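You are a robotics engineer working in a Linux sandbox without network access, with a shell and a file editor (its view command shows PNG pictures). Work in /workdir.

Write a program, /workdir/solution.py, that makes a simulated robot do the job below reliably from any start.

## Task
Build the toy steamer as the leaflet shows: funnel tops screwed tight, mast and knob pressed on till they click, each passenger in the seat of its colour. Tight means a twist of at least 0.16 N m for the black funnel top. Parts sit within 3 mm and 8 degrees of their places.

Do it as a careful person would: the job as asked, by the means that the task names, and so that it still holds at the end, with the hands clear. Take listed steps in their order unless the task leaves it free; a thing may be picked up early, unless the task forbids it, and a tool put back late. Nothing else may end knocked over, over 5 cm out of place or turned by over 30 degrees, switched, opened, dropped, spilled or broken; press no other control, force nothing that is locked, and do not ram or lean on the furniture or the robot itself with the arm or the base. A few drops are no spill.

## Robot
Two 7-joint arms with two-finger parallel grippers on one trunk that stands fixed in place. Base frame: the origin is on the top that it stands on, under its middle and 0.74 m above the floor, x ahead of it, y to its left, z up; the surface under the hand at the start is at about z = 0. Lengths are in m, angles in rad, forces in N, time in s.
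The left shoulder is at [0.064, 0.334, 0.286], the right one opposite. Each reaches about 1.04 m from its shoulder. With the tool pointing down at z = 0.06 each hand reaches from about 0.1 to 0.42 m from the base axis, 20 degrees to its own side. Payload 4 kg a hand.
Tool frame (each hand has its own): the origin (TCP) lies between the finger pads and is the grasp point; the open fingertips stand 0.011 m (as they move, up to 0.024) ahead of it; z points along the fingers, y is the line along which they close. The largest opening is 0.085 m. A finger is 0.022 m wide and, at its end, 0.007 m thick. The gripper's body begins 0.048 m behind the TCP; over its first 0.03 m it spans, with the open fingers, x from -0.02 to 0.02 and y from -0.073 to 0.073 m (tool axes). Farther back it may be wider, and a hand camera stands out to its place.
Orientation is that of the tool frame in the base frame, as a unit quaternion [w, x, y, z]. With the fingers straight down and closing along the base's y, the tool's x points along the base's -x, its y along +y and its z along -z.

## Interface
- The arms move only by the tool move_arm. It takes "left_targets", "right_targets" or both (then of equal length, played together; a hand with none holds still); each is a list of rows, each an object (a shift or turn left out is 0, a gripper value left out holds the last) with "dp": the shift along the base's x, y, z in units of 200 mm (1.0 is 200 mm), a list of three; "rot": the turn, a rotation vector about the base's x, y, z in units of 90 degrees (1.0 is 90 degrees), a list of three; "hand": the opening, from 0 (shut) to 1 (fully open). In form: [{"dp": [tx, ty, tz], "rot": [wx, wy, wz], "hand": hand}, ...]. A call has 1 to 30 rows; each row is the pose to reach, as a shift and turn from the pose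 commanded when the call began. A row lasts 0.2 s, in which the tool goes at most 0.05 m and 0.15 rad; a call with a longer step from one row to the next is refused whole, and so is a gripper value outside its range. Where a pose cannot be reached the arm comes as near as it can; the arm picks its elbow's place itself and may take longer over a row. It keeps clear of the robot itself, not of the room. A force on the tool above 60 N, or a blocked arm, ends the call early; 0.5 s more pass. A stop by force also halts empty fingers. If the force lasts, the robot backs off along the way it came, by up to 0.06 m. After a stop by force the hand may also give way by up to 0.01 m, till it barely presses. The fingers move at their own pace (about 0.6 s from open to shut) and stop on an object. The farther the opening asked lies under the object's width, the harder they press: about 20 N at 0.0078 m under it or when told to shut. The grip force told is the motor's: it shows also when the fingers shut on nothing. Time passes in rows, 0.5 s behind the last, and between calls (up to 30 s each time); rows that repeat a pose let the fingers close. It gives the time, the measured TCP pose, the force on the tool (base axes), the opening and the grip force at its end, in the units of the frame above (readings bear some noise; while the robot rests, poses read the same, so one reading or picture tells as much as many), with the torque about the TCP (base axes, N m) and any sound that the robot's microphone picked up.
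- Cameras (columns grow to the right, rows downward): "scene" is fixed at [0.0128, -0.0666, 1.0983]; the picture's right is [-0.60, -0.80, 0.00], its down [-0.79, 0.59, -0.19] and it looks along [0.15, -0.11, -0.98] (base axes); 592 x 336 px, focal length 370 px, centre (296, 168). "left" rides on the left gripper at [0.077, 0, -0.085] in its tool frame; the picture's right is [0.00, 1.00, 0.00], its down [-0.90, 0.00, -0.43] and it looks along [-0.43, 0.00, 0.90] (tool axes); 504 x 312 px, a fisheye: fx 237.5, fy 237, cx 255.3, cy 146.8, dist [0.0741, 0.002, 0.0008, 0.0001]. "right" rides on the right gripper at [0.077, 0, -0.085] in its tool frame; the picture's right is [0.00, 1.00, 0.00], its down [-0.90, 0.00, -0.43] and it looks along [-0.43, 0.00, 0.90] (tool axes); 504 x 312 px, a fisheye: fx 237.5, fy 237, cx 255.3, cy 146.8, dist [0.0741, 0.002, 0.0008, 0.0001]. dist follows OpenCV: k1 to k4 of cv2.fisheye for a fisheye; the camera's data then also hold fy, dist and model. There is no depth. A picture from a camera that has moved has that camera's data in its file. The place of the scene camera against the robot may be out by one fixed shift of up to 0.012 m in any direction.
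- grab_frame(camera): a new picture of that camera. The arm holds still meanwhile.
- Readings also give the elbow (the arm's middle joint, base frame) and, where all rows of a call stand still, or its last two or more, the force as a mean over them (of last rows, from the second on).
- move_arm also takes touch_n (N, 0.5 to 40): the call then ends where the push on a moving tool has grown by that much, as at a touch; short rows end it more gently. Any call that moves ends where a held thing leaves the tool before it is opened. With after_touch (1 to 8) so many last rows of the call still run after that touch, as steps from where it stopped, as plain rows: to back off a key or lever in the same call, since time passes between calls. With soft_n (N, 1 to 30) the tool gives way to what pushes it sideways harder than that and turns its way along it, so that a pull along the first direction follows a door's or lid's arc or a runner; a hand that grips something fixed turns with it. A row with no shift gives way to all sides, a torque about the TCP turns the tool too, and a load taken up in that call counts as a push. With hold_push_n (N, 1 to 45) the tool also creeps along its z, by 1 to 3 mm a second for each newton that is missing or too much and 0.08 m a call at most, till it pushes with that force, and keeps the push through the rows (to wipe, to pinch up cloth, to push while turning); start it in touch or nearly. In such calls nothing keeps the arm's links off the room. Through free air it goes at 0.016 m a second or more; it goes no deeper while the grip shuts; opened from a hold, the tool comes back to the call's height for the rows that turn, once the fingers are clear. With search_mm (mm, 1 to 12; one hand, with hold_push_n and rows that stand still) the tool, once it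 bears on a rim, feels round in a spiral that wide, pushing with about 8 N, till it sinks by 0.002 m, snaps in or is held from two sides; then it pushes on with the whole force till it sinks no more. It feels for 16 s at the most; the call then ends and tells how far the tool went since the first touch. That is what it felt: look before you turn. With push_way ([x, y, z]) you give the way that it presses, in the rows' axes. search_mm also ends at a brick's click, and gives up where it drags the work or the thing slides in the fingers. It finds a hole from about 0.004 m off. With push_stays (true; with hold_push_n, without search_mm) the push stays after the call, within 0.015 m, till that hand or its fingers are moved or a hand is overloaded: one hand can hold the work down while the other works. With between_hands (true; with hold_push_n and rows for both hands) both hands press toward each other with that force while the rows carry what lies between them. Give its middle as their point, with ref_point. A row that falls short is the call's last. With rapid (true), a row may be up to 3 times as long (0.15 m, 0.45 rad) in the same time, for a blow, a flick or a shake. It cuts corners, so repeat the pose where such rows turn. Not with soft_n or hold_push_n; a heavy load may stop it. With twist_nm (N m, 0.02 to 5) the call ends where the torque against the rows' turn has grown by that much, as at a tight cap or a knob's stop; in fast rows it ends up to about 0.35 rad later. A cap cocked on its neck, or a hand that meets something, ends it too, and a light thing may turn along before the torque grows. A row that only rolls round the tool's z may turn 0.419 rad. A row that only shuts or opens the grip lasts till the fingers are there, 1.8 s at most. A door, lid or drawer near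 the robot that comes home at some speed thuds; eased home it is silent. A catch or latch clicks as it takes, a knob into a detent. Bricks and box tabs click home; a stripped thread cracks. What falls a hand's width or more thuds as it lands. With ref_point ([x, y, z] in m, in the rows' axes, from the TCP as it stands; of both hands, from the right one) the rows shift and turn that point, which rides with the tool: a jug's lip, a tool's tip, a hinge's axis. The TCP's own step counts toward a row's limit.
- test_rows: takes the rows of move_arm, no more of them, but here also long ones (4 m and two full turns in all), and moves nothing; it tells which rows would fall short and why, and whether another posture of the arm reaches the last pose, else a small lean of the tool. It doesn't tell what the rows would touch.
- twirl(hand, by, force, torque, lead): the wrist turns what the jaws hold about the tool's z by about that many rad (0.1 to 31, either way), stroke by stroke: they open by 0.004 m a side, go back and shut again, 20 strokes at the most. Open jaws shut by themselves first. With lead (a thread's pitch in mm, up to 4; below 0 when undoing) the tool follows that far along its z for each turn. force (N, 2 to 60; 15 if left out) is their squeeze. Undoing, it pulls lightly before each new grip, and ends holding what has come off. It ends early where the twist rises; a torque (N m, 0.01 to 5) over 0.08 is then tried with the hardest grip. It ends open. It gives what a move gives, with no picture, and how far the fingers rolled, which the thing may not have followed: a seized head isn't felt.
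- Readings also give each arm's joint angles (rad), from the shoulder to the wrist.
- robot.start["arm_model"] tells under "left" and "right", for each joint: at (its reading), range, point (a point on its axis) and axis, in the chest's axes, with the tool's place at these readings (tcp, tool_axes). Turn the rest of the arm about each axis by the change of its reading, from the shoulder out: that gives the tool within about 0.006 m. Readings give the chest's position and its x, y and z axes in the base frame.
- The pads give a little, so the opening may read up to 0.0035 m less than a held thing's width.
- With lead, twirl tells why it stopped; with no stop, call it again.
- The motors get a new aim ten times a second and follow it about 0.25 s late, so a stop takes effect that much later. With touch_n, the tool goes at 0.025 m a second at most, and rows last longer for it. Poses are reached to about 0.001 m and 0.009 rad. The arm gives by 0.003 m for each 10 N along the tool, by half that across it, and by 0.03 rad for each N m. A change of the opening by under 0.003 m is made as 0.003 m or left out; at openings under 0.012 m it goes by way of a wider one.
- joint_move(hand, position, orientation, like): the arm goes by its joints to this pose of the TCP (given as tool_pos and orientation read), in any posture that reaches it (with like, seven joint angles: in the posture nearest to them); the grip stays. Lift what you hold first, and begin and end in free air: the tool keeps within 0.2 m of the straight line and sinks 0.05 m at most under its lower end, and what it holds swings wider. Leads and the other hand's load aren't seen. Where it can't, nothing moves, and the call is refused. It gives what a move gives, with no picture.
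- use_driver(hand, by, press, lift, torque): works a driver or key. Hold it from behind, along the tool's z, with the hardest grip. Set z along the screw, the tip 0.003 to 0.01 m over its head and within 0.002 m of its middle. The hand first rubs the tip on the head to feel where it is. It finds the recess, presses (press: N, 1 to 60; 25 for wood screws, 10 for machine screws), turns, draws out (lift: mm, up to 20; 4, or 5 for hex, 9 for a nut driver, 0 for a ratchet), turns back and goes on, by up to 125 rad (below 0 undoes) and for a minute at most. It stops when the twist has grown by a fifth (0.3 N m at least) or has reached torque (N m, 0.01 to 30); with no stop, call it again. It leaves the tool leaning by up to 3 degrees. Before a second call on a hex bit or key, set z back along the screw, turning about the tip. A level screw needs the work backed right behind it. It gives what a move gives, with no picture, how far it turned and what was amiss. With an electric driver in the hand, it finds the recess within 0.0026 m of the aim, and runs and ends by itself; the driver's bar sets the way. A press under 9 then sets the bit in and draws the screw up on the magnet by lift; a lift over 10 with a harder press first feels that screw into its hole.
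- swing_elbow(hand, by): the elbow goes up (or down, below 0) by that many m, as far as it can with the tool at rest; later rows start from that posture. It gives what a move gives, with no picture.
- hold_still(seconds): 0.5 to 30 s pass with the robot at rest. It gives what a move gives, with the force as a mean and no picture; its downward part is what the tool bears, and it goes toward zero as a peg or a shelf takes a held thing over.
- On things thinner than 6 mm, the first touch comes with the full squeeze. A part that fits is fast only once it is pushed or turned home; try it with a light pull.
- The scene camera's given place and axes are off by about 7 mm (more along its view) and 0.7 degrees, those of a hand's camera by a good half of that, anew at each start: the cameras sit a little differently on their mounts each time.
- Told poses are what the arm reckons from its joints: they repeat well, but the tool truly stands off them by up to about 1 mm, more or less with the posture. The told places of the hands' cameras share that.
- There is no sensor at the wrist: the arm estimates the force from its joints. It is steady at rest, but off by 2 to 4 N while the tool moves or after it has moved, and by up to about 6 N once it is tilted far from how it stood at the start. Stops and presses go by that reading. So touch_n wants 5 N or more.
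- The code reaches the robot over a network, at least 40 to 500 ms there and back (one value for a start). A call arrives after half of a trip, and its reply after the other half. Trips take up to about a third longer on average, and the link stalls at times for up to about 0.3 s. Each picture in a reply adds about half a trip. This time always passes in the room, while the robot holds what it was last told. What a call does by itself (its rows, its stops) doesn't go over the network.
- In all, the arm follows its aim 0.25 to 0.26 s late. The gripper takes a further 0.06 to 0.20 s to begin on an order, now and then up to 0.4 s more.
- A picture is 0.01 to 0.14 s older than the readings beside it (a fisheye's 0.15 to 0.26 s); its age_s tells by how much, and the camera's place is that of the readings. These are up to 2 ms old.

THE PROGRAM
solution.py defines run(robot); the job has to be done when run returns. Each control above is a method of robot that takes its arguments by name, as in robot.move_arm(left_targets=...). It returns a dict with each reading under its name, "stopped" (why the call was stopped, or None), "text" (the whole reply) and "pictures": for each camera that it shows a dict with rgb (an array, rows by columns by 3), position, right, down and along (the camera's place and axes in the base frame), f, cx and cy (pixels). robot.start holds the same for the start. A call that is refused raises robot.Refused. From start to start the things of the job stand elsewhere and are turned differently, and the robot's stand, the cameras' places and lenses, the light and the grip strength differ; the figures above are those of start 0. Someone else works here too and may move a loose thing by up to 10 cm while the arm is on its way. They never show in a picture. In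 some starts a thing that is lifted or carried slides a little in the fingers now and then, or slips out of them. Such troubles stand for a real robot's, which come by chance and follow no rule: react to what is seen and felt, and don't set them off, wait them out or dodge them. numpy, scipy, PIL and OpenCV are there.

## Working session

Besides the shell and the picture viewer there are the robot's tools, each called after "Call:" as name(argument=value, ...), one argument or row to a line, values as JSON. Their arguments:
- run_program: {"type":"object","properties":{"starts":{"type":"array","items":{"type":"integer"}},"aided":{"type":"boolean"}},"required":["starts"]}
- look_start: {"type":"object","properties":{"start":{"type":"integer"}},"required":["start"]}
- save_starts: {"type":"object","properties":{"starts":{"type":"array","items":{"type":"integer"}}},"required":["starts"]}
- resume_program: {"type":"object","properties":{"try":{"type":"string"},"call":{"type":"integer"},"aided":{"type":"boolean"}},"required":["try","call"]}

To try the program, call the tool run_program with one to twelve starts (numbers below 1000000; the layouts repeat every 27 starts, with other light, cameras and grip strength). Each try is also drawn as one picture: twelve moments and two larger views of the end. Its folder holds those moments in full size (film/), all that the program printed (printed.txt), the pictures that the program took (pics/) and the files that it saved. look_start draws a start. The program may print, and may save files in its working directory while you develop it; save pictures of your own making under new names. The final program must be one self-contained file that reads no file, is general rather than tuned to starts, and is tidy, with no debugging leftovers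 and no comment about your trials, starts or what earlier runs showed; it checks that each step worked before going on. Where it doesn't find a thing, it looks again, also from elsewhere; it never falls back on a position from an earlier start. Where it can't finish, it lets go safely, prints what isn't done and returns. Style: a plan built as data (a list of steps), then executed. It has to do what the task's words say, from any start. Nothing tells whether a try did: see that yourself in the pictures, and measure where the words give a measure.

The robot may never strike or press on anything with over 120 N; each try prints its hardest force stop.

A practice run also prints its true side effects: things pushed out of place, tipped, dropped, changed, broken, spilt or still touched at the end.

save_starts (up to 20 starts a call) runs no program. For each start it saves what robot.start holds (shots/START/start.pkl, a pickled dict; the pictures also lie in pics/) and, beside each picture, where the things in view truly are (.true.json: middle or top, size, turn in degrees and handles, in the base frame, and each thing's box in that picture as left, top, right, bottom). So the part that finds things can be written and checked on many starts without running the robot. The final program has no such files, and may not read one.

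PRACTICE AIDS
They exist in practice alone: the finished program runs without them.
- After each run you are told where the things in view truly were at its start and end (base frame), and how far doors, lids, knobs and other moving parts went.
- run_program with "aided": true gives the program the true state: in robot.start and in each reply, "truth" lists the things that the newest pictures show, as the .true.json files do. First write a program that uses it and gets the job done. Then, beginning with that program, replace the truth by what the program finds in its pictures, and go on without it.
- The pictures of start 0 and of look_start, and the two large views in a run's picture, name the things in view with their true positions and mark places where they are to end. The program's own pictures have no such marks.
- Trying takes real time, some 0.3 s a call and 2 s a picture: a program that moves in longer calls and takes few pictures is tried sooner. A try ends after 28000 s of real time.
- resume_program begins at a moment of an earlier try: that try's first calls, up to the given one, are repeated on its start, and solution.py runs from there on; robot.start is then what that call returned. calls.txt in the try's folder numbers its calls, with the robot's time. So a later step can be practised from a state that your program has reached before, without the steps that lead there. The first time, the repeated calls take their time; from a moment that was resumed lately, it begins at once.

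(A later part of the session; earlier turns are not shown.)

```bash
cd /workdir && cat src/d_arm.py src/e_scene.py src/f_grips.py
```

```text
# ---------------------------------------------------------------- arms

UPPER_ARM, FOREARM, HAND_LENGTH = 0.4208, 0.3143, 0.3095
JOINT_LIMITS = np.array([2.9, 2.1, 2.9, 2.51, 2.9, 1.95, 2.9])
MOST_ROWS = 30


class Trouble(Exception):
    """An attempt did not go as planned."""


def pointing(yaw, lean=0.0):
    """The tool pointing down with its camera toward yaw, and leaning over to the camera's side by lean."""
    return turn(z=yaw) @ turn(y=lean) @ turn(x=np.pi)


def viewpoint(target, distance, yaw, lean):
    """The tool's pose at which its camera sees the target from that far, a little above the picture's middle."""
    camera = pointing(yaw, lean) @ CAMERA_MOUNT
    ray = camera[:3, :3] @ [0, -np.sin(8 * DEG), np.cos(8 * DEG)]
    return shift(*(target - distance * ray - camera[:3, 3])) @ pointing(yaw, lean)


class Arm:
    """One arm. It takes and gives poses as its own camera sees them, which is a little off its readings."""

    def __init__(self, robot, side):
        self.robot, self.side = robot, side
        model = robot.start["arm_model"][side]
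        self.shoulder = np.array(robot.start["chest position"]) + [*model["point"][0][:2], 0]
        self.senses = np.where(np.arange(7) % 2, 1, np.sign(model["axis"][0][2]))
        self.correction = np.eye(4)
        self.bias = np.zeros(3)
        self.held = None
        self.clicked = False
        self.note(robot.start)
        self.aim = self.measured

    def note(self, reply):
        w, x, y, z = reply[f"{self.side}_orientation"]
        self.measured = shift(*reply[f"{self.side}_tool_pos"])
        self.measured[:3, :3] = Rotation.from_quat([x, y, z, w]).as_matrix()
        self.opening = reply[f"{self.side}_grip_width"]
        self.joints = np.array(reply[f"{self.side}_joint angles"])
        self.clicked |= any(sound in str(reply.get("heard")) for sound in ("snap", "click"))
        return reply

    def check_grip(self):
        if self.held and self.opening < self.held.shape.width - 6 * MM:
            name, self.held = self.held.shape.name, None
            raise Trouble(f"the {name} slipped out of the fingers")

    @property
    def cloud(self):
        """Points all over the hand and what it holds, in the tool frame."""
        hand = hand_shape(self.opening).cloud
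        return np.vstack([hand, moved(self.held.pose, self.held.shape.cloud)]) if self.held else hand

    @property
    def rest(self):
        """Where the hand waits, out of the other arm's way."""
        side = np.sign(self.shoulder[1])
        return shift(self.shoulder[0] + 0.23, self.shoulder[1] + 0.27 * side, 0.3) @ pointing(50 * DEG * side)

    @property
    def tool(self):
        return shift(*self.bias) @ self.aim

    def posture(self, tool):
        """The joint angles that put the tool there with the elbow up, or None."""
        wrist = tool[:3, 3] - HAND_LENGTH * tool[:3, 2] - self.shoulder
        span = norm(wrist)
        if not 0.2 < span < UPPER_ARM + FOREARM - 0.015 or norm(wrist[:2]) < 0.12:
            return None
        swing = np.arctan2(wrist[1], wrist[0])
        bend = np.arccos((span ** 2 - UPPER_ARM ** 2 - FOREARM ** 2) / (2 * UPPER_ARM * FOREARM))
        tilt = np.arccos(wrist[2] / span) - np.arcsin(FOREARM * np.sin(bend) / span)
        hand = (inverse(turn(z=swing) @ turn(y=tilt + bend)) @ tool)[:3, :3]
        joints = np.array([swing, tilt, 0, bend, -np.arctan2(hand[1, 2], hand[0, 2]), np.arccos(hand[2, 2]),
                           wrapped(np.pi - np.arctan2(hand[2, 1], -hand[2, 0]))])
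        return joints * self.senses if (np.abs(joints) < JOINT_LIMITS).all() and joints[5] > 0.1 else None

    def tool_at(self, joints):
        q = joints * self.senses
        return (shift(*self.shoulder) @ turn(z=q[0]) @ turn(y=q[1]) @ shift(z=UPPER_ARM) @ turn(z=-q[2])
                @ turn(y=q[3]) @ shift(z=FOREARM) @ turn(z=-q[4]) @ turn(y=q[5]) @ shift(z=HAND_LENGTH)
                @ turn(z=np.pi - q[6]))

    def play(self, ways, spins, opening=None, **options):
        """Plays rows of shifts and turns from the present aim, and keeps track of where the aim ends up."""
        rows = [{"dp": (way / 0.2).tolist(), "rot": (spin / (np.pi / 2)).tolist()} for way, spin in zip(ways, spins)]
        if opening is not None:
            rows[0]["hand"] = float(np.clip(opening / MAX_OPENING, 0, 1))
        reply = self.note(self.robot.move_arm(**{f"{self.side}_targets": rows}, **options))
        start, goal = self.aim, nudged(self.aim, np.r_[ways[-1], spins[-1]])
        if reply["stopped"] and not spins[-1].any():
            line = unit(ways[-1])
            goal = shift(*line * (line @ (self.measured - start)[:3, 3])) @ start
        arrived = norm((self.measured - goal)[:3, 3]) < 4 * MM and norm(rotation_between(goal, self.measured)) < 0.03
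        self.aim = goal if arrived else self.measured
        self.check_grip()
        return reply, arrived

    def move(self, target, step=0.04, opening=None):
        """Goes to a pose in a straight line through free air."""
        way, spin = (target - self.tool)[:3, 3], rotation_between(self.tool, target)
        count = int(max(1, np.ceil(norm(way) / step), np.ceil(norm(spin) / 0.13)))
        if count >= MOST_ROWS:
            self.move(nudged(self.tool, np.r_[way, spin] / 2), step, opening)
            return self.move(target, step, opening)
        shares = np.r_[np.arange(1, count + 1) / count, 1][:, None]
        reply, arrived = self.play(shares * way, shares * spin, opening)
        if reply["stopped"] or not arrived:
            raise Trouble(f"the {self.side} arm did not get there ({reply['stopped'] or 'out of reach'})")

    def rise(self, height, step=0.012):
        self.move(raised(self.tool, height), step)

    def lower(self, depth, force, step=4 * MM):
        """Goes straight down by that much, or till it touches something with that force; tells how far it got."""
        start = self.tool[2, 3]
        count = min(MOST_ROWS, max(1, int(np.ceil(depth / step))))
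        self.play(np.outer(np.arange(1, count + 1) / count, -depth * UP), np.zeros((count, 3)), touch_n=force)
        return start - self.tool[2, 3]

    def feel_down(self, force):
        """Feels round on a rim for the way in."""
        still = [{"dp": [0, 0, 0]}] * 3
        self.note(self.robot.move_arm(**{f"{self.side}_targets": still}, hold_push_n=force, search_mm=3, push_way=[0, 0, -1]))
        self.aim = self.measured
        self.check_grip()

    def twirl(self, angle, torque, lead):
        """Screws in what lies between the jaws; tells whether the twist rose to the torque. The jaws end open."""
        reply = self.note(self.robot.twirl(hand=self.side, by=angle, force=20, torque=torque, lead=lead / MM))
        self.aim, self.held = self.measured, None
        dbg("twirl", reply["stopped"], reply.get("fingers rolled"), reply.get("strokes"), self.tool[:3, 3] * 1000, reply[f"{self.side}_wrist_torque"])  #DBG
        return "twist" in str(reply["stopped"])

    def swing(self, target):
        """Goes to a pose by the joints, and ends with the elbow up."""
        goal = shift(*-self.bias) @ target
        x, y, z, w = Rotation.from_matrix(goal[:3, :3]).as_quat().tolist()
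        try:
            reply = self.note(self.robot.joint_move(hand=self.side, position=goal[:3, 3].tolist(),
                                                    orientation=[w, x, y, z], like=self.posture(target).tolist()))
        except self.robot.Refused as refusal:
            raise Trouble(f"the {self.side} arm refused to go there ({refusal})")
        arrived = norm((self.measured - goal)[:3, 3]) < 6 * MM and not reply["stopped"]
        self.aim = goal if arrived else self.measured
        self.check_grip()
        if not arrived:
            raise Trouble(f"the {self.side} arm did not get there ({reply['stopped']})")

    def set_opening(self, opening):
        self.play(np.zeros((1, 3)), np.zeros((1, 3)), opening)

    def release(self):
        width, self.held = self.held.shape.width, None
        self.set_opening(width + 8 * MM)

    def look(self):
        self.note(self.robot.hold_still(seconds=0.5))
        self.check_grip()
        picture = self.robot.grab_frame(camera=self.side)["pictures"][self.side]
        view = View(picture, self.opening, self.correction, self.held)
        self.bias = (view.tool - self.measured)[:3, 3]
        return view


# ---------------------------------------------------------------- what stands on the table

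ROOM = 12 * MM
STRAY_REACH = 0.13


class Obstacles:
    """Things with all the space under them, so that what is clear of them can also rise straight up."""

    def __init__(self, things):
        self.planes, boxes = [], []
        for thing in things:
            for solid in (solid for solid in thing.shape.solids if not solid.flat):
                normals, corners = solid.normals @ thing.pose[:3, :3].T, moved(thing.pose, solid.corners)
                planes = np.c_[normals, -solid.offsets - normals @ thing.position][normals[:, 2] > -0.05]
                self.planes.append(planes * (1 + 4 * planes[:, 2:3] ** 8))
                boxes.append([corners.min(0) - ROOM, corners.max(0) + ROOM])
        self.low, self.high = np.array(boxes).swapaxes(0, 1)

    def room(self, points):
        """How much room the points have, up to ROOM. A gap above a level face counts five times."""
        points = points[points[:, 2].argsort()]
        least = min(ROOM, 5 * points[0, 2])
        about = (self.low[:, :2] < points[:, :2].max(0)).all(1) & (self.high > points.min(0)).all(1)
        for body in np.flatnonzero(about):
            near = points[:points[:, 2].searchsorted(self.high[body, 2])]
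            near = near[((near[:, :2] > self.low[body, :2]) & (near[:, :2] < self.high[body, :2])).all(1)]
            if len(near):
                least = min(least, (near @ self.planes[body][:, :3].T + self.planes[body][:, 3]).max(1).min())
        return least


def around(point, reach):
    return point[0] - reach, point[0] + reach, point[1] - reach, point[1] + reach


def rests(shape):
    """The ways in which a part can rest on a level floor, with its middle over the origin."""
    ways = [np.eye(4), turn(y=np.pi / 2)] + [turn(x=np.pi / 2)] * bool(shape.period) + [turn(y=np.pi)] * (not shape.reversible)
    return [shift(*-moved(way, shape.middle)[:2], -moved(way, shape.corners)[:, 2].min()) @ way for way in ways]


def overlap(one, other):
    """Whether two things claim the same space."""
    if norm(one.middle - other.middle) > sum(thing.shape.radius + thing.shape.height / 2 for thing in (one, other)):
        return False
    return any(solid.holds(moved(inverse(outer.pose) @ inner.pose, inner.shape.cloud), -3 * MM).any()
               for outer, inner in permutations((one, other)) for solid in outer.shape.solids)


class Scene:
    """What is known of the things on the table. Mounted parts are kept in the hull's frame."""

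    def __init__(self, shoulders, parts):
        self.fixtures = [Thing(POLE, np.eye(4))] + [Thing(SHOULDER, shift(*shoulder[:2])) for shoulder in shoulders]
        self.parts = parts
        self.hull = None
        self.trays, self.loose, self.mounted = [], [], []

    @property
    def things(self):
        aboard = [Thing(part.shape, self.hull.pose @ part.pose) for part in self.mounted]
        return self.fixtures + ([self.hull] if self.hull else []) + aboard + self.loose

    @property
    def missing(self):
        missing = list(self.parts)
        for thing in self.loose + self.mounted:
            missing.remove(thing.shape)
        return missing

    def obstacles(self, without=None):
        trays = [Thing(TRAY_BODY, tray.pose) for tray in self.trays]
        return Obstacles([thing for thing in self.things + trays if thing is not without])

    def sight(self, view, shape, itself=None):
        return Sight(view, shape, [thing for thing in self.things if thing is not itself])

    def floor(self, point):
        in_tray = any(TRAY_BODY.solids[0].holds(moved(inverse(tray.pose), [*point[:2], MM])) for tray in self.trays)
        return TRAY_FLOOR * MM if in_tray else 0.0

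    def settled(self, thing, view):
        """The thing's pose, moved along the line of sight till it rests on the table or in its tray."""
        ray = thing.middle - view.camera[:3, 3]
        drop = self.floor(thing.middle) - moved(thing.pose, thing.shape.corners)[:, 2].min()
        return shift(*ray * drop / ray[2]) @ thing.pose

    def find_trays(self, view, area):
        for match in search(self.sight(view, TRAY), headings(TRAY, np.eye(4)), area, 2)[::-1]:
            if match.score > 1.1:
                self.trays = [tray for tray in self.trays if norm(tray.position - match.thing.position) > 0.2]
                self.trays.append(match.thing)

    def find_leaflet(self, view):
        x, y, _ = self.hull.position
        facing_the_robot = [turn(z=yaw) for yaw in np.arange(-12, 13, 3) * DEG]
        found = search(Sight(view, LEAFLET), facing_the_robot, (x + 0.12, x + 0.5, y - 0.25, y + 0.25))
        self.fixtures += [match.thing for match in found[:1]]
        return bool(found)

    def candidates(self, views, shape, attitudes, view, area, itself=None):
        """Places in the area where the view suggests the shape, judged by all the views."""
        sights = [self.sight(other, shape, itself) for other in views]
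        attitudes = [raised(attitude, TRAY_FLOOR * MM) for attitude in attitudes]
        for match in search(self.sight(view, shape, itself), attitudes, area, self.parts.count(shape) + 1):
            pose = self.settled(match.thing, view)
            yield fit(sights, pose, resting(shape, pose, lift=8 * MM if shape.radius > 0.05 else 0), (4, 3, 2, 1.5, 1.5))

    def fits_in(self, match, itself=None):
        clear = not any(overlap(match.thing, other) for other in self.things if other is not itself)
        return match.good and match.score > 1.0 and clear

    def recognise(self, views, areas, rests=lambda shape: [np.eye(4)]):
        """Takes in those of the missing parts that show in the views, each of which covers an area."""
        known = len(self.loose)
        found = [match for shape in dict.fromkeys(self.missing) for view, area in zip(views, areas)
                 for rest in rests(shape) for match in self.candidates(views, shape, headings(shape, rest), view, area)]
        for match in sorted(found, key=lambda match: -match.score):
            thing = match.thing
            if thing.shape in self.missing and self.fits_in(match):
                match = judge([self.sight(view, thing.shape) for view in views], thing.pose)
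                dbg("seen", thing.shape.name, thing.position * 1000, thing.pose[2, 2], match, self.fits_in(match))  #DBG
                if self.fits_in(match):
                    self.loose.append(thing)
        if self.missing and len(self.loose) > known:
            self.recognise(views, areas, rests)

    def follow(self, view, thing):
        """Corrects a loose thing's pose by a view, also where it has been moved; tells whether it shows."""
        shape, sight = thing.shape, self.sight(view, thing.shape, thing)
        match = track(sight, thing.pose)
        if not (match.good and match.score > 1.1):
            rest = raised(placed(thing.pose, 0), -moved(placed(thing.pose, 0), shape.corners)[:, 2].min())
            found = self.candidates([view], shape, headings(shape, rest), view, around(thing.position, STRAY_REACH), thing)
            match = max([match, *(other for other in found if self.fits_in(other, thing))], key=lambda one: one.score)
            dbg("follow", shape.name, (match.thing.position - thing.position) * 1000, match)  #DBG
        if match.good:
            thing.pose = match.thing.pose
        return match.good

    def follow_others(self, view, target):
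        """Brings the loose things around a target up to date, as far as the view shows them."""
        for thing in self.loose:
            near = thing is not target and norm((thing.position - target.position)[:2]) < 1.5 * STRAY_REACH
            if near and self.sight(view, thing.shape, thing).contour(thing.pose)[-1] > 0.7:
                self.follow(view, thing)

    def follow_hull(self, view, play=None):
        """Corrects the hull's pose by a view, by about that play or freely; tells whether it shows there."""
        sight = self.sight(view, HULL, self.hull)
        pose = self.hull.pose
        match = fit([sight], pose, resting(HULL, pose, play), (5, 3, 2, 1.5, 1.5)) if play else track(sight, pose)
        dbg("hull", (match.thing.position - self.hull.position) * 1000, (heading(match.thing.pose) - heading(pose)) / DEG, match)  #DBG
        if match.good:
            self.hull.pose = match.thing.pose
        return match.good

    def free_poses(self, shape, attitude, near):
        """Poses among the things at which a part would rest with room for the fingers, the nearest first."""
        obstacles, sides = self.obstacles(), [thing.position[1] for thing in [self.hull, *self.trays]]
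        disc = square(0.1, 5 * MM)
        disc = disc[norm(disc) < norm(moved(attitude, shape.corners - shape.middle)[:, :2]).max() + 0.02]
        spots = product(np.arange(0.12, 0.48, 0.02), np.arange(min(sides) - 0.08, max(sides) + 0.08, 0.02))
        for spot in sorted(spots, key=lambda spot: norm(spot - near[:2])):
            pose = shift(*spot, self.floor(spot))
            if obstacles.room(moved(raised(pose, 3 * MM), disc)) >= ROOM:
                yield pose @ attitude


# ---------------------------------------------------------------- choosing grips

LEANS = np.array([0, 5, -5, 10, -10, 20, -20, 30, -30, 40, -40, 50, -50]) * DEG
FINGER_GAPS = (12 * MM, 5 * MM)
RELEASE_GAP = 4 * MM
PAD_DEPTH, PAD_HALF_WIDTH = 7 * MM, 11 * MM


@dataclass
class Grip:
    """How an arm takes a thing, which may count as spun about its axis, and where that hold lets it put it."""
    arm: Arm
    spin: np.ndarray
    hold: np.ndarray
    opening: float
    goal: np.ndarray
    cost: float


def hold_on(shape, lean):
    """The tool's pose in the frame of an upright part that it holds across its width."""
    contact = shape.grip_level + PAD_DEPTH * np.cos(lean) + PAD_HALF_WIDTH * abs(np.sin(lean))
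    return shift(z=contact) @ pointing(0, lean) @ shift(z=PAD_DEPTH - fingertip(shape.width))


def tilting_holds(shape):
    """Slanting holds across a part's width, by which it can be given a quarter turn."""
    return [shift(x=aside * MM, z=shape.height / 2 + up * MM) @ pointing(0, lean * DEG) @ shift(z=PAD_DEPTH - fingertip(shape.width))
            for lean, aside, up in product((45, -45, 135, -135), (0, 6, -6), (0, 6, -6))]


def symmetries(shape):
    return [turn(z=angle) for angle in np.arange(0, 2 * np.pi - 0.01, shape.period or 15 * DEG)]


def strain(arm, tool, opening, obstacles, shunned=(), least_room=2.5 * MM):
    """How awkward and how cramped a pose of the tool is; inf where the arm can't go there and straight up."""
    postures = [arm.posture(raised(tool, height)) for height in (0, 0.5 * (0.26 - tool[2, 3]), 0.26 - tool[2, 3])]
    if any(posture is None for posture in postures):
        return np.inf
    room = obstacles.room(moved(tool, hand_shape(opening).cloud))
    if room < least_room:
        return np.inf
    near_limits = (ramp(np.abs(postures), JOINT_LIMITS - 0.15, JOINT_LIMITS) ** 2).sum(1).max()
    failed = sum(norm(rotation_between(tool, old)) < 25 * DEG and norm((tool - old)[:3, 3]) < 0.05 for old in shunned)
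    return (6 * (1 - room / ROOM) ** 2 + (np.arccos(np.clip(-tool[2, 2], -1, 1)) / (30 * DEG)) ** 2
            + 0.05 * postures[0][6] ** 2 + np.ptp(postures, axis=0)[4] ** 2 + near_limits + failed)


def best_grip(arm, thing, holds, goals, scene, shunned):
    """The easiest of these holds by which the arm can take the thing and put it at one of the goals, or None."""
    shape, before, after = thing.shape, scene.obstacles(), scene.obstacles(without=thing)
    spins, best = symmetries(shape), None
    for hold in holds:
        takes = [(strain(arm, thing.pose @ spin @ hold, opening, before, shunned), spin, opening)
                 for spin in spins for opening in (min(MAX_OPENING, shape.width + 2 * gap) for gap in FINGER_GAPS)]
        if min(cost for cost, _, _ in takes) >= (best.cost if best else np.inf):
            continue
        puts = [(strain(arm, goal @ spin @ hold, shape.width + 2 * RELEASE_GAP, after, shunned), goal @ spin)
                for goal in goals for spin in spins]
        for (take, spin, opening), (put, goal) in product(takes, puts):
            turned_round = shape.period and goal[:3, 0] @ (thing.pose @ spin)[:3, 0] < -0.5
            cost = take + put + 4 * turned_round
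            if cost < (best.cost if best else np.inf):
                best = Grip(arm, spin, hold, opening, goal, cost)
    return best
```

```bash
cd /workdir && cat src/g_builder.py src/h_plan.py; cat dv3.py
```

```text
# ---------------------------------------------------------------- the work

LOOKOUTS = [np.array([x, y, 0]) for x in (0.35, 0.1) for y in (0, -0.28, 0.25, -0.55)]
CALIBRATION_VIEWS = [(0.40, 0, -20), (0.29, -90, -10), (0.29, 180, 10), (0.29, 0, 25), (0.29, 90, -10), (0.24, 0, 0)]
ABOVE_ALL_PARTS = 0.17
HOVER = 5 * MM
SEAT_TOLERANCE = 2.5 * MM
TOUCH = 6
THREAD_PITCH, THREAD_LENGTH = 3 * MM, 8.2 * MM
TIGHT = 0.3
CLICK_TRAVEL = 2.5 * MM


class Builder:
    """Finds the parts and mounts them, with one arm at work and the other at rest."""

    def __init__(self, robot, parts):
        self.arms = [Arm(robot, side) for side in ("left", "right")]
        self.scene = Scene([arm.shoulder for arm in self.arms], parts)
        self.seats = None
        self.shunned = []

    # ---- moving

    def nearest_arms(self, point):
        middle = self.scene.hull.position[1] if self.scene.hull else -np.inf
        return self.arms if point[1] > middle else self.arms[::-1]

    def cross(self, arm, target):
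        """Takes the hand to a pose: straight up, across as low as is safe, and straight down."""
        obstacles, cloud = self.scene.obstacles(), arm.cloud

        def clear(first, last):
            if first is None or last is None:
                return False
            count = 2 + int(np.abs(last - first) @ [0.5, 0.5, 0.3, 0.3, 0.2, 0.3, 0.1] / 0.02)
            return all(obstacles.room(moved(raised(arm.tool_at(joints), -0.02), cloud)) > 0.6 * ROOM
                       for joints in np.linspace(first, last, count))

        lowest = min(arm.tool[2, 3], target[2, 3])
        for height in np.arange(max(lowest, ABOVE_ALL_PARTS if self.scene.missing and not arm.held else 0), 0.42, 0.02):
            start, goal = (raised(pose, max(0, height - pose[2, 3])) for pose in (arm.tool, target))
            lifted = start[2, 3] > arm.tool[2, 3] + MM
            if lifted and clear(arm.posture(start), arm.posture(goal)):
                arm.move(start, 0.025)
            if start[2, 3] < arm.tool[2, 3] + MM and clear(arm.joints, arm.posture(goal)):
                dbg("cross", arm.side, height, goal[:3, 3])  #DBG
                arm.swing(goal)
                if goal[2, 3] > target[2, 3] + MM:
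                    arm.move(target, 0.025)
                return
        raise Trouble(f"the {arm.side} arm has no free way there")

    def park(self, arm):
        if norm((arm.tool - arm.rest)[:3, 3]) > 0.01:
            self.cross(arm, arm.rest)

    def travel(self, arm, target):
        self.park(self.arms[arm is self.arms[0]])
        self.cross(arm, target)

    # ---- looking

    def watch(self, arm, target, distance, yaw, lean=-10 * DEG):
        """A view of the target, from as near to that side and lean as the arm can get."""
        if not arm.held and arm.opening < MAX_OPENING - 5 * MM:
            self.withdraw(arm)
            arm.set_opening(MAX_OPENING)
        obstacles = self.scene.obstacles()
        changes = product(np.arange(-180, 180, 20) * DEG, np.arange(-20, 51, 10) * DEG)
        for aside, over in sorted(changes, key=lambda change: abs(change[0]) + 2 * abs(change[1])):
            tool = viewpoint(target, distance, yaw + aside, lean + over)
            if (tool[2, 3] > ABOVE_ALL_PARTS and arm.posture(tool) is not None
                    and obstacles.room(moved(raised(tool, -0.02), arm.cloud)) >= ROOM):
                self.travel(arm, tool)
                return arm.look()
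        raise Trouble(f"the {arm.side} arm cannot look there")

    def withdraw(self, arm):
        if arm.tool[2, 3] < ABOVE_ALL_PARTS + 0.05:
            arm.rise(ABOVE_ALL_PARTS + 0.05 - arm.tool[2, 3], 0.02)

    def find_hull(self, arm):
        known = [self.scene.hull.position] if self.scene.hull else []
        for spot, yaw in product(known + LOOKOUTS[:3], (0, 90 * DEG)):
            view = self.watch(arm, spot, 0.4, yaw)
            for match in search(Sight(view, HULL), headings(HULL, np.eye(4)), around(spot, 0.25))[:1]:
                self.scene.hull = match.thing
                return
        raise Trouble("the hull is nowhere to be seen")

    def calibrate(self, arm):
        """Learns how the arm's camera sits, from views of the bare hull; gives those views."""
        centre = self.scene.hull.position + DECK_LEVEL * MM * UP
        views = [self.watch(arm, centre, distance, yaw * DEG, lean * DEG) for distance, yaw, lean in CALIBRATION_VIEWS]
        correction, pose = calibrate(views, self.scene.hull.pose)
        for view in views:
            view.camera = view.told @ correction
        marks = [judge([Sight(view, HULL)], pose).on_edges for view in views]
        dbg("calibrated", arm.side, correction[:3, 3] * 1000, rotation_between(np.eye(4), correction) * 1000, pose[:2, 3] * 1000, heading(pose) / DEG, np.array(marks))  #DBG
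        if min(marks) < 0.6:
            raise Trouble("the views of the hull disagree")
        arm.correction, self.scene.hull.pose = correction, pose
        return views

    def views_of(self, spot):
        """Two views of a spot from different sides."""
        arm = self.nearest_arms(spot)[0]
        views = [self.watch(arm, spot, 0.36, 0), self.watch(arm, spot, 0.32, -60 * DEG * np.sign(arm.shoulder[1]))]
        self.scene.find_trays(views[0], around(spot, 0.15))
        return views

    def survey(self):
        """Finds the hull, the leaflet, the trays and the parts, and calibrates both cameras."""
        scene = self.scene
        self.find_hull(self.arms[0])
        views, areas = [], []
        for arm in self.arms:
            of_hull = self.calibrate(arm)
            if not any(thing.shape is LEAFLET for thing in scene.fixtures):
                any(scene.find_leaflet(view) for view in of_hull)
            if len(scene.trays) < 2:
                scene.find_trays(of_hull[0], around(scene.hull.position, 0.45))
            for spot in [tray.position for tray in scene.trays if self.nearest_arms(tray.position)[0] is arm]:
                views += self.views_of(spot)
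                areas += [around(spot, 0.2)] * 2
        self.seats = seat_colours(of_hull, scene.hull.pose)
        dbg("survey", self.seats, [t.position * 1000 for t in scene.trays + scene.fixtures[3:]])  #DBG
        scene.recognise(views, areas)
        self.hunt(scene.hull.position)

    def hunt(self, near):
        """Looks for the missing parts, first around a point and then all over the table."""
        scene = self.scene
        twins = [thing.position for thing in scene.loose if thing.shape in scene.missing]
        for spot in [near * [1, 1, 0]] + sorted(LOOKOUTS, key=lambda spot: norm(spot - [*twins, near][0])):
            if not scene.missing:
                return
            dbg("hunt", spot, [shape.name for shape in scene.missing])  #DBG
            scene.recognise(self.views_of(spot), [around(spot, 0.22)] * 2, rests)

    # ---- taking and mounting

    def choose_grip(self, thing, holds, goals):
        for arm in self.nearest_arms(thing.position):
            grip = best_grip(arm, thing, holds, goals, self.scene, self.shunned)
            if grip:
                for pose in (thing.pose @ grip.spin, grip.goal):  #DBG
                    t = pose @ grip.hold; dbg("grip", arm.side, t[:3, 3] * 1000, "yaw", heading(t) / DEG, "lean", np.arcsin(-t[2, 0]) / DEG, "open", grip.opening * 1000, "cost", grip.cost)  #DBG
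                return grip
        return None

    def take(self, thing, grip):
        """Picks a thing up, after two looks at it on the way down."""
        arm, scene, shape = grip.arm, self.scene, thing.shape
        top = moved(thing.pose, shape.corners)[:, 2].max()
        tips = moved(thing.pose @ grip.spin @ grip.hold, hand_shape(grip.opening).corners)[:, 2].min()
        low = top - tips + 15 * MM

        def tool(height):
            return raised(thing.pose @ grip.spin @ grip.hold, height)

        self.travel(arm, tool(low + 0.07))
        arm.set_opening(grip.opening)
        for height in (low + 0.07, low):
            view, expected = arm.look(), thing.middle
            if not scene.follow(view, thing):
                scene.loose.remove(thing)
                self.hunt(expected)
                raise Trouble(f"the {shape.name} was not where it had been")
            dbg("look", shape.name, (thing.middle - expected) * 1000, judge([scene.sight(view, shape, thing)], thing.pose))  #DBG
            scene.follow_others(view, thing)
            if norm(thing.middle - expected) > 10 * MM or np.isinf(strain(arm, tool(0), grip.opening, scene.obstacles(), (), MM)):
                raise Trouble(f"the {shape.name} or a thing beside it has been moved")
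            arm.move(tool(height), 0.02)
            if height > low:
                arm.move(tool(low), 0.02)
        if arm.lower(low, TOUCH + 2) < low - 2 * MM:
            self.shunned.append(tool(0))
            raise Trouble(f"the fingers met something on their way to the {shape.name}")
        arm.set_opening(0)
        dbg("shut", arm.opening * 1000, (arm.measured - arm.aim)[:3, 3] * 1000)  #DBG
        if abs(arm.opening - shape.width) > 3.5 * MM:
            arm.set_opening(grip.opening)
            raise Trouble(f"the fingers did not close on the {shape.name}")
        scene.loose.remove(thing)
        arm.held = Thing(shape, inverse(grip.hold))
        arm.rise(0.03, 0.01)

    def line_up(self, arm, seat, height, play=None):
        """Looks at the hull and at the part in the hand, and brings the part to that height over its seat."""
        scene, view = self.scene, arm.look()
        if not (play and scene.follow_hull(view, play) or scene.follow_hull(view)):
            self.find_hull(arm)
            raise Trouble("the hull has been moved")
        pose = fit_in_hand(view, arm.held)
        if pose is None:
            raise Trouble(f"the {arm.held.shape.name} sits badly in the fingers")
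        arm.held.pose = pose
        tool = scene.hull.pose @ seat @ inverse(pose)
        if np.isinf(strain(arm, tool, arm.opening, scene.obstacles(), (), MM)):
            raise Trouble(f"the {arm.held.shape.name} cannot be mounted as it is held")
        dbg("line up", (raised(tool, height) - arm.tool)[:3, 3] * 1000, rotation_between(arm.tool, tool) / DEG, (arm.measured - arm.aim)[:3, 3] * 1000)  #DBG
        arm.move(raised(tool, height), 0.01)

    def insert(self, arm, seat, entry, short):
        """Lowers the part onto the peg that ends entry above its seat, till it is that short of the seat."""
        def gap():
            return (arm.tool @ arm.held.pose)[2, 3] - seat[2, 3]

        self.travel(arm, raised(self.scene.hull.pose @ seat @ inverse(arm.held.pose), entry + 0.05))
        self.line_up(arm, seat, entry + 0.05)
        arm.lower(0.05 - HOVER, TOUCH)
        height = entry + HOVER
        for attempt in range(5):
            self.line_up(arm, seat, height, MM)
            arm.lower(gap() - short + 1.5 * MM, TOUCH)
            dbg("lowered", gap() * 1000, (arm.measured - arm.aim)[:3, 3] * 1000)  #DBG
            if attempt > 1 and gap() > max(short + SEAT_TOLERANCE, entry - 3 * MM):
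                arm.feel_down(TOUCH + 2)
                dbg("felt", gap() * 1000)  #DBG
            if gap() < short + SEAT_TOLERANCE:
                return
            arm.rise(HOVER)
            height = gap()
        arm.rise(max(HOVER, entry + 0.02 - gap()))
        raise Trouble(f"the {arm.held.shape.name} did not go on")

    def screw_tight(self, arm, part):
        """Runs the top down its thread and tightens it."""
        hold = inverse(arm.held.pose)
        tight = arm.twirl(2 * np.pi * THREAD_LENGTH / THREAD_PITCH - 3, TIGHT, THREAD_PITCH)
        for _ in range(3):
            arm.rise((part.pose @ hold)[2, 3] + 2 * MM - arm.tool[2, 3])
            before, tight = tight, arm.twirl(2 * np.pi, TIGHT, THREAD_PITCH)
            if before and tight:
                break

    def press(self, arm, part, force):
        """Presses on a mounted part with the fingertips, which straddle a post if one runs through it."""
        top = part.position[2] + part.shape.height
        opening = 14 * MM if part.shape.reversible else 0
        arm.set_opening(opening)
        position = [*(self.scene.hull.pose @ part.pose)[:2, 3], top + fingertip(opening) + 0.015]
        arm.move(placed(arm.tool, position), 0.02)
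        arm.lower(0.015 + force * 0.4 * MM, force, MM)
        arm.rise(0.03)

    def standing(self, arm, part):
        """How far above its seat a mounted part shows, or None if it does not show there."""
        scene, view = self.scene, arm.look()
        scene.follow_hull(view, MM)
        sight, seat = scene.sight(view, part.shape), scene.hull.pose @ part.pose
        pose, _ = sight.slide(seat, np.outer(np.arange(-2, 20), MM * UP))
        match = fit([sight], pose, resting(part.shape, pose, 0.1 * MM, 5 * MM))
        dbg("standing", (match.thing.pose - seat)[:3, 3] * 1000, match)  #DBG
        return (match.thing.pose - seat)[2, 3] if match.good else None

    def mount(self, step):
        """Does one step of the plan and checks it."""
        scene, shape = self.scene, step.part
        if not any(thing.shape is shape for thing in scene.loose):
            self.hunt(scene.hull.position)
        choices = [thing for thing in scene.loose if thing.shape is shape]
        if not choices:
            raise Trouble(f"the {shape.name} is nowhere to be seen")
        thing = min(choices, key=lambda thing: norm(thing.position - scene.hull.position))
        place = shift(*np.array([*step.place, step.level]) * MM)
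        holds = [hold_on(shape, lean) for lean in (LEANS[:1] if step.finish == "screw" else LEANS)]
        for _ in range(4):
            grip = thing.pose[2, 2] > 0.9 and self.choose_grip(thing, holds, [scene.hull.pose @ place])
            if grip:
                break
            thing = self.rearrange(thing)
        else:
            raise Trouble(f"there is no way to take the {shape.name} to its place")
        arm, part = grip.arm, Thing(shape, inverse(scene.hull.pose) @ grip.goal)
        self.take(thing, grip)
        arm.clicked = False
        self.insert(arm, part.pose, (step.entry - step.level) * MM, {"screw": THREAD_LENGTH, "click": CLICK_TRAVEL}.get(step.finish, 0))
        if step.finish == "screw":
            self.screw_tight(arm, part)
        else:
            if step.finish == "click" and not arm.clicked:
                arm.lower(10 * MM, 25, MM)
                dbg("pushed", arm.clicked)  #DBG
            arm.release()
        arm.rise(shape.height - shape.grip_level + 0.025)
        if step.finish == "click" and not arm.clicked:
            self.press(arm, part, 40)
            dbg("pressed", arm.clicked)  #DBG
        height = self.standing(arm, part)
        if height is not None and height > SEAT_TOLERANCE and not step.finish:
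            self.press(arm, part, 12)
            height = self.standing(arm, part)
        if height is None or height > SEAT_TOLERANCE:
            dbg("NOT CONFIRMED")  #DBG
        scene.mounted.append(part)

    def rearrange(self, thing):
        """Puts a thing where both arms reach it, and a quarter turn nearer to upright if it is not; gives it there."""
        shape = thing.shape
        between_arms = np.array([0.42, self.scene.hull.position[1] / 2, 0])
        rest = rests(shape)[1 if thing.pose[2, 2] < -0.5 else 0]
        holds = [hold_on(shape, lean) for lean in LEANS] if thing.pose[2, 2] > 0.9 else tilting_holds(shape)
        for pose in islice(self.scene.free_poses(shape, rest, between_arms), 0, 60, 20):
            goals = [pose @ turn(z=heading(self.scene.hull.pose))] if rest[2, 2] > 0.9 else [placed(spun, pose[:3, 3] - rest[:3, 3] + spun[:3, 3]) for spun in headings(shape, rest)]
            grip = self.choose_grip(thing, holds, goals)
            if grip:
                self.take(thing, grip)
                return self.set_down(grip.arm, grip.goal @ grip.hold)
        raise Trouble(f"there is no room to take the {shape.name}")

    def recover(self):
        """Leaves both hands empty and clear of the table."""
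        for arm in self.arms:
            if arm.held:
                self.withdraw(arm)
                self.put_down(arm)
            self.withdraw(arm)

    def put_down(self, arm):
        """Stands the part in the hand on the nearest free spot."""
        scene, shape, obstacles = self.scene, arm.held.shape, self.scene.obstacles()
        for pose in scene.free_poses(shape, np.eye(4), arm.tool[:3, 3]):
            tools = [pose @ turn(z=yaw) @ inverse(arm.held.pose) for yaw in np.arange(0, 360, 30) * DEG]
            strains = [strain(arm, tool, shape.width + 2 * RELEASE_GAP, obstacles) for tool in tools]
            if np.isfinite(min(strains)):
                return self.set_down(arm, tools[np.argmin(strains)])
        raise Trouble(f"there is no free spot for the {shape.name}")

    def set_down(self, arm, tool):
        self.travel(arm, raised(tool, 0.04))
        arm.lower(0.04 + 3 * MM, TOUCH)
        thing = Thing(arm.held.shape, tool @ arm.held.pose)
        arm.release()
        self.scene.loose.append(thing)
        arm.rise(thing.shape.height + 0.02)
        return thing


# ---------------------------------------------------------------- the plan

ATTEMPTS = 6


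@dataclass
class Step:
    """Mount a part at a place on the hull (mm toward the bow and to port), with its foot at a level (mm).

    It goes onto a peg or into a seat that ends at the entry level, and may be screwed tight or pressed till it clicks.
    """
    part: Shape
    place: tuple
    level: float
    entry: float
    finish: str = ""


def leaflet_plan(seats):
    midships, mast = (-18, 0), (125, 0)
    return [*(Step(BOAT, (-18, side), DECK_LEVEL, 47) for side in (44, -44)),
            Step(SALOON, midships, DECK_LEVEL, 138),
            Step(DECK, midships, 70, 138),
            Step(CABIN, (-104, 0), DECK_LEVEL, 50),
            Step(WHEELHOUSE, (68, 0), DECK_LEVEL, 50),
            *(Step(FUNNEL, post, 78, 138) for post in POSTS),
            *(Step(BAND, post, 112, 138) for post in POSTS),
            *(Step(TOP, post, 124, 138, "screw") for post in POSTS),
            Step(BUOY, (-150, 0), DECK_LEVEL, 62),
            Step(MAST, mast, DECK_LEVEL, 50, "click"),
            Step(BASKET, mast, 112, 157),
            Step(KNOB, mast, 149.7, 157, "click"),
            *(Step(PASSENGERS[colour], place, DECK_LEVEL, 47) for colour, place in seats.items())]


def persist(builder, work, *arguments):
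    """Tries a piece of work a few times, with the hands emptied in between; tells whether it got done."""
    builder.shunned.clear()
    for attempt in range(ATTEMPTS + 1):
        try:
            if attempt:
                builder.recover()
            if attempt < ATTEMPTS:
                work(*arguments)
                return True
        except Trouble as trouble:
            print(f"Trouble: {trouble}.")
            dbg("TROUBLE", trouble)  #DBG
    return False


def run(robot):
    builder = Builder(robot, [step.part for step in leaflet_plan(SEATS)])
    ready = persist(builder, builder.survey)
    plan = leaflet_plan(builder.seats or SEATS)
    while ready and plan:
        dbg("=====", plan[0].part.name, plan[0].place)  #DBG
        if not persist(builder, builder.mount, plan[0]):
            break
        plan.pop(0)
    for arm in builder.arms:
        persist(builder, builder.park, arm)
    print("Not mounted: " + ", ".join(step.part.name for step in plan) if plan else "The steamer is built.")
import pickle,sys,time,glob,re
import numpy as np
exec(''.join(open(f).read() for f in sorted(glob.glob('/workdir/src/*.py'))))
from cam import mosaic,save
np.set_printoptions(precision=2,suppress=True,linewidth=190)
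DBG=[]
def dbg(*a): DBG.append(a)
def ms(m): return f"[{m.shown:.2f} e{m.on_edges:.2f} c{m.in_colour:.2f}]"
class Run:
    def __init__(s,run):
        s.dir=f'/workdir/runs/{run}';s.log=pickle.load(open(s.dir+'/log.pkl','rb'));s.dbg=open(s.dir+'/dbg.txt').read().split('\n')
        fs=sorted(glob.glob(s.dir+'/pics/*.png'),key=lambda f:int(f.split('/')[-1].split('_')[0]));fs=[f for f in fs if not f.split('/')[-1].startswith('000_')]
        s.frames=[i for i,l in enumerate(s.log) if l[0]=='grab_frame'];s.files=dict(zip(s.frames,fs));s.corr={}
        for l in s.dbg:
            m=re.match(r' *\d+ calibrated (\w+) \[(.*?)\] \[(.*?)\]',l)
            if m: s.corr[m[1]]=shift(*np.array(m[2].split(),float)*MM)@turn(*np.array(m[3].split(),float)*MM)
    def rgb(s,i): return cv2.imread(s.files[i])[:,:,::-1].copy()
    def view(s,i,held=None):
        n,a,r=s.log[i];h=a['camera'];p=dict(r['pictures'][h]);p['rgb']=s.rgb(i);last=s.log[i-1][2]
        v=View(p,last[h+'_grip_width'],s.corr.get(h,np.eye(4)),held);v.side=h;v.truth=r.get('truth');v.rep=last;return v
    def show(s,ids,nc=3,sc=1): mosaic([s.rgb(i) for i in ids],nc,'/workdir/v/a.png',sc,labels=ids)
def overlay(sight,pose,size=None,N=300):
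    v=sight.view;P,px,n,c,_=sight.contour(pose)
    allp=v.project(moved(pose,sight.shape.corners));ctr=(allp.min(0)+allp.max(0))/2
    half=(allp.max(0)-allp.min(0)).max()/2+8 if size is None else size/2
    s=N/(2*half);M=np.array([[s,0,N/2-s*ctr[0]],[0,s,N/2-s*ctr[1]]])
    im=cv2.warpAffine(v.rgb,M,(N,N),flags=cv2.INTER_CUBIC).clip(0,255).astype(np.uint8)
    for p in px: cv2.circle(im,tuple(np.round((M@[*p,1])*8).astype(int).tolist()),8,(255,0,255),-1,cv2.LINE_AA,3)
    return im
NAMES={'orange lifeboat':BOAT,'white saloon block':SALOON,'blue upper deck':DECK,'tall wheelhouse':WHEELHOUSE,'low yellow cabin':CABIN,'red funnel':FUNNEL,'white funnel band':BAND,'green lookout basket':BASKET,**{c+' peg passenger':p for c,p in PASSENGERS.items()}}
def held_truth(v):
    for x in v.truth:
        if x['name'] in NAMES and norm(np.array(x['centre'])-v.tool[:3,3])<0.04 and x['tilt']<2:
            sh=NAMES[x['name']];return Thing(sh,shift(*(np.array(x['centre'])-sh.middle))@turn(z=x['yaw']*DEG))
```

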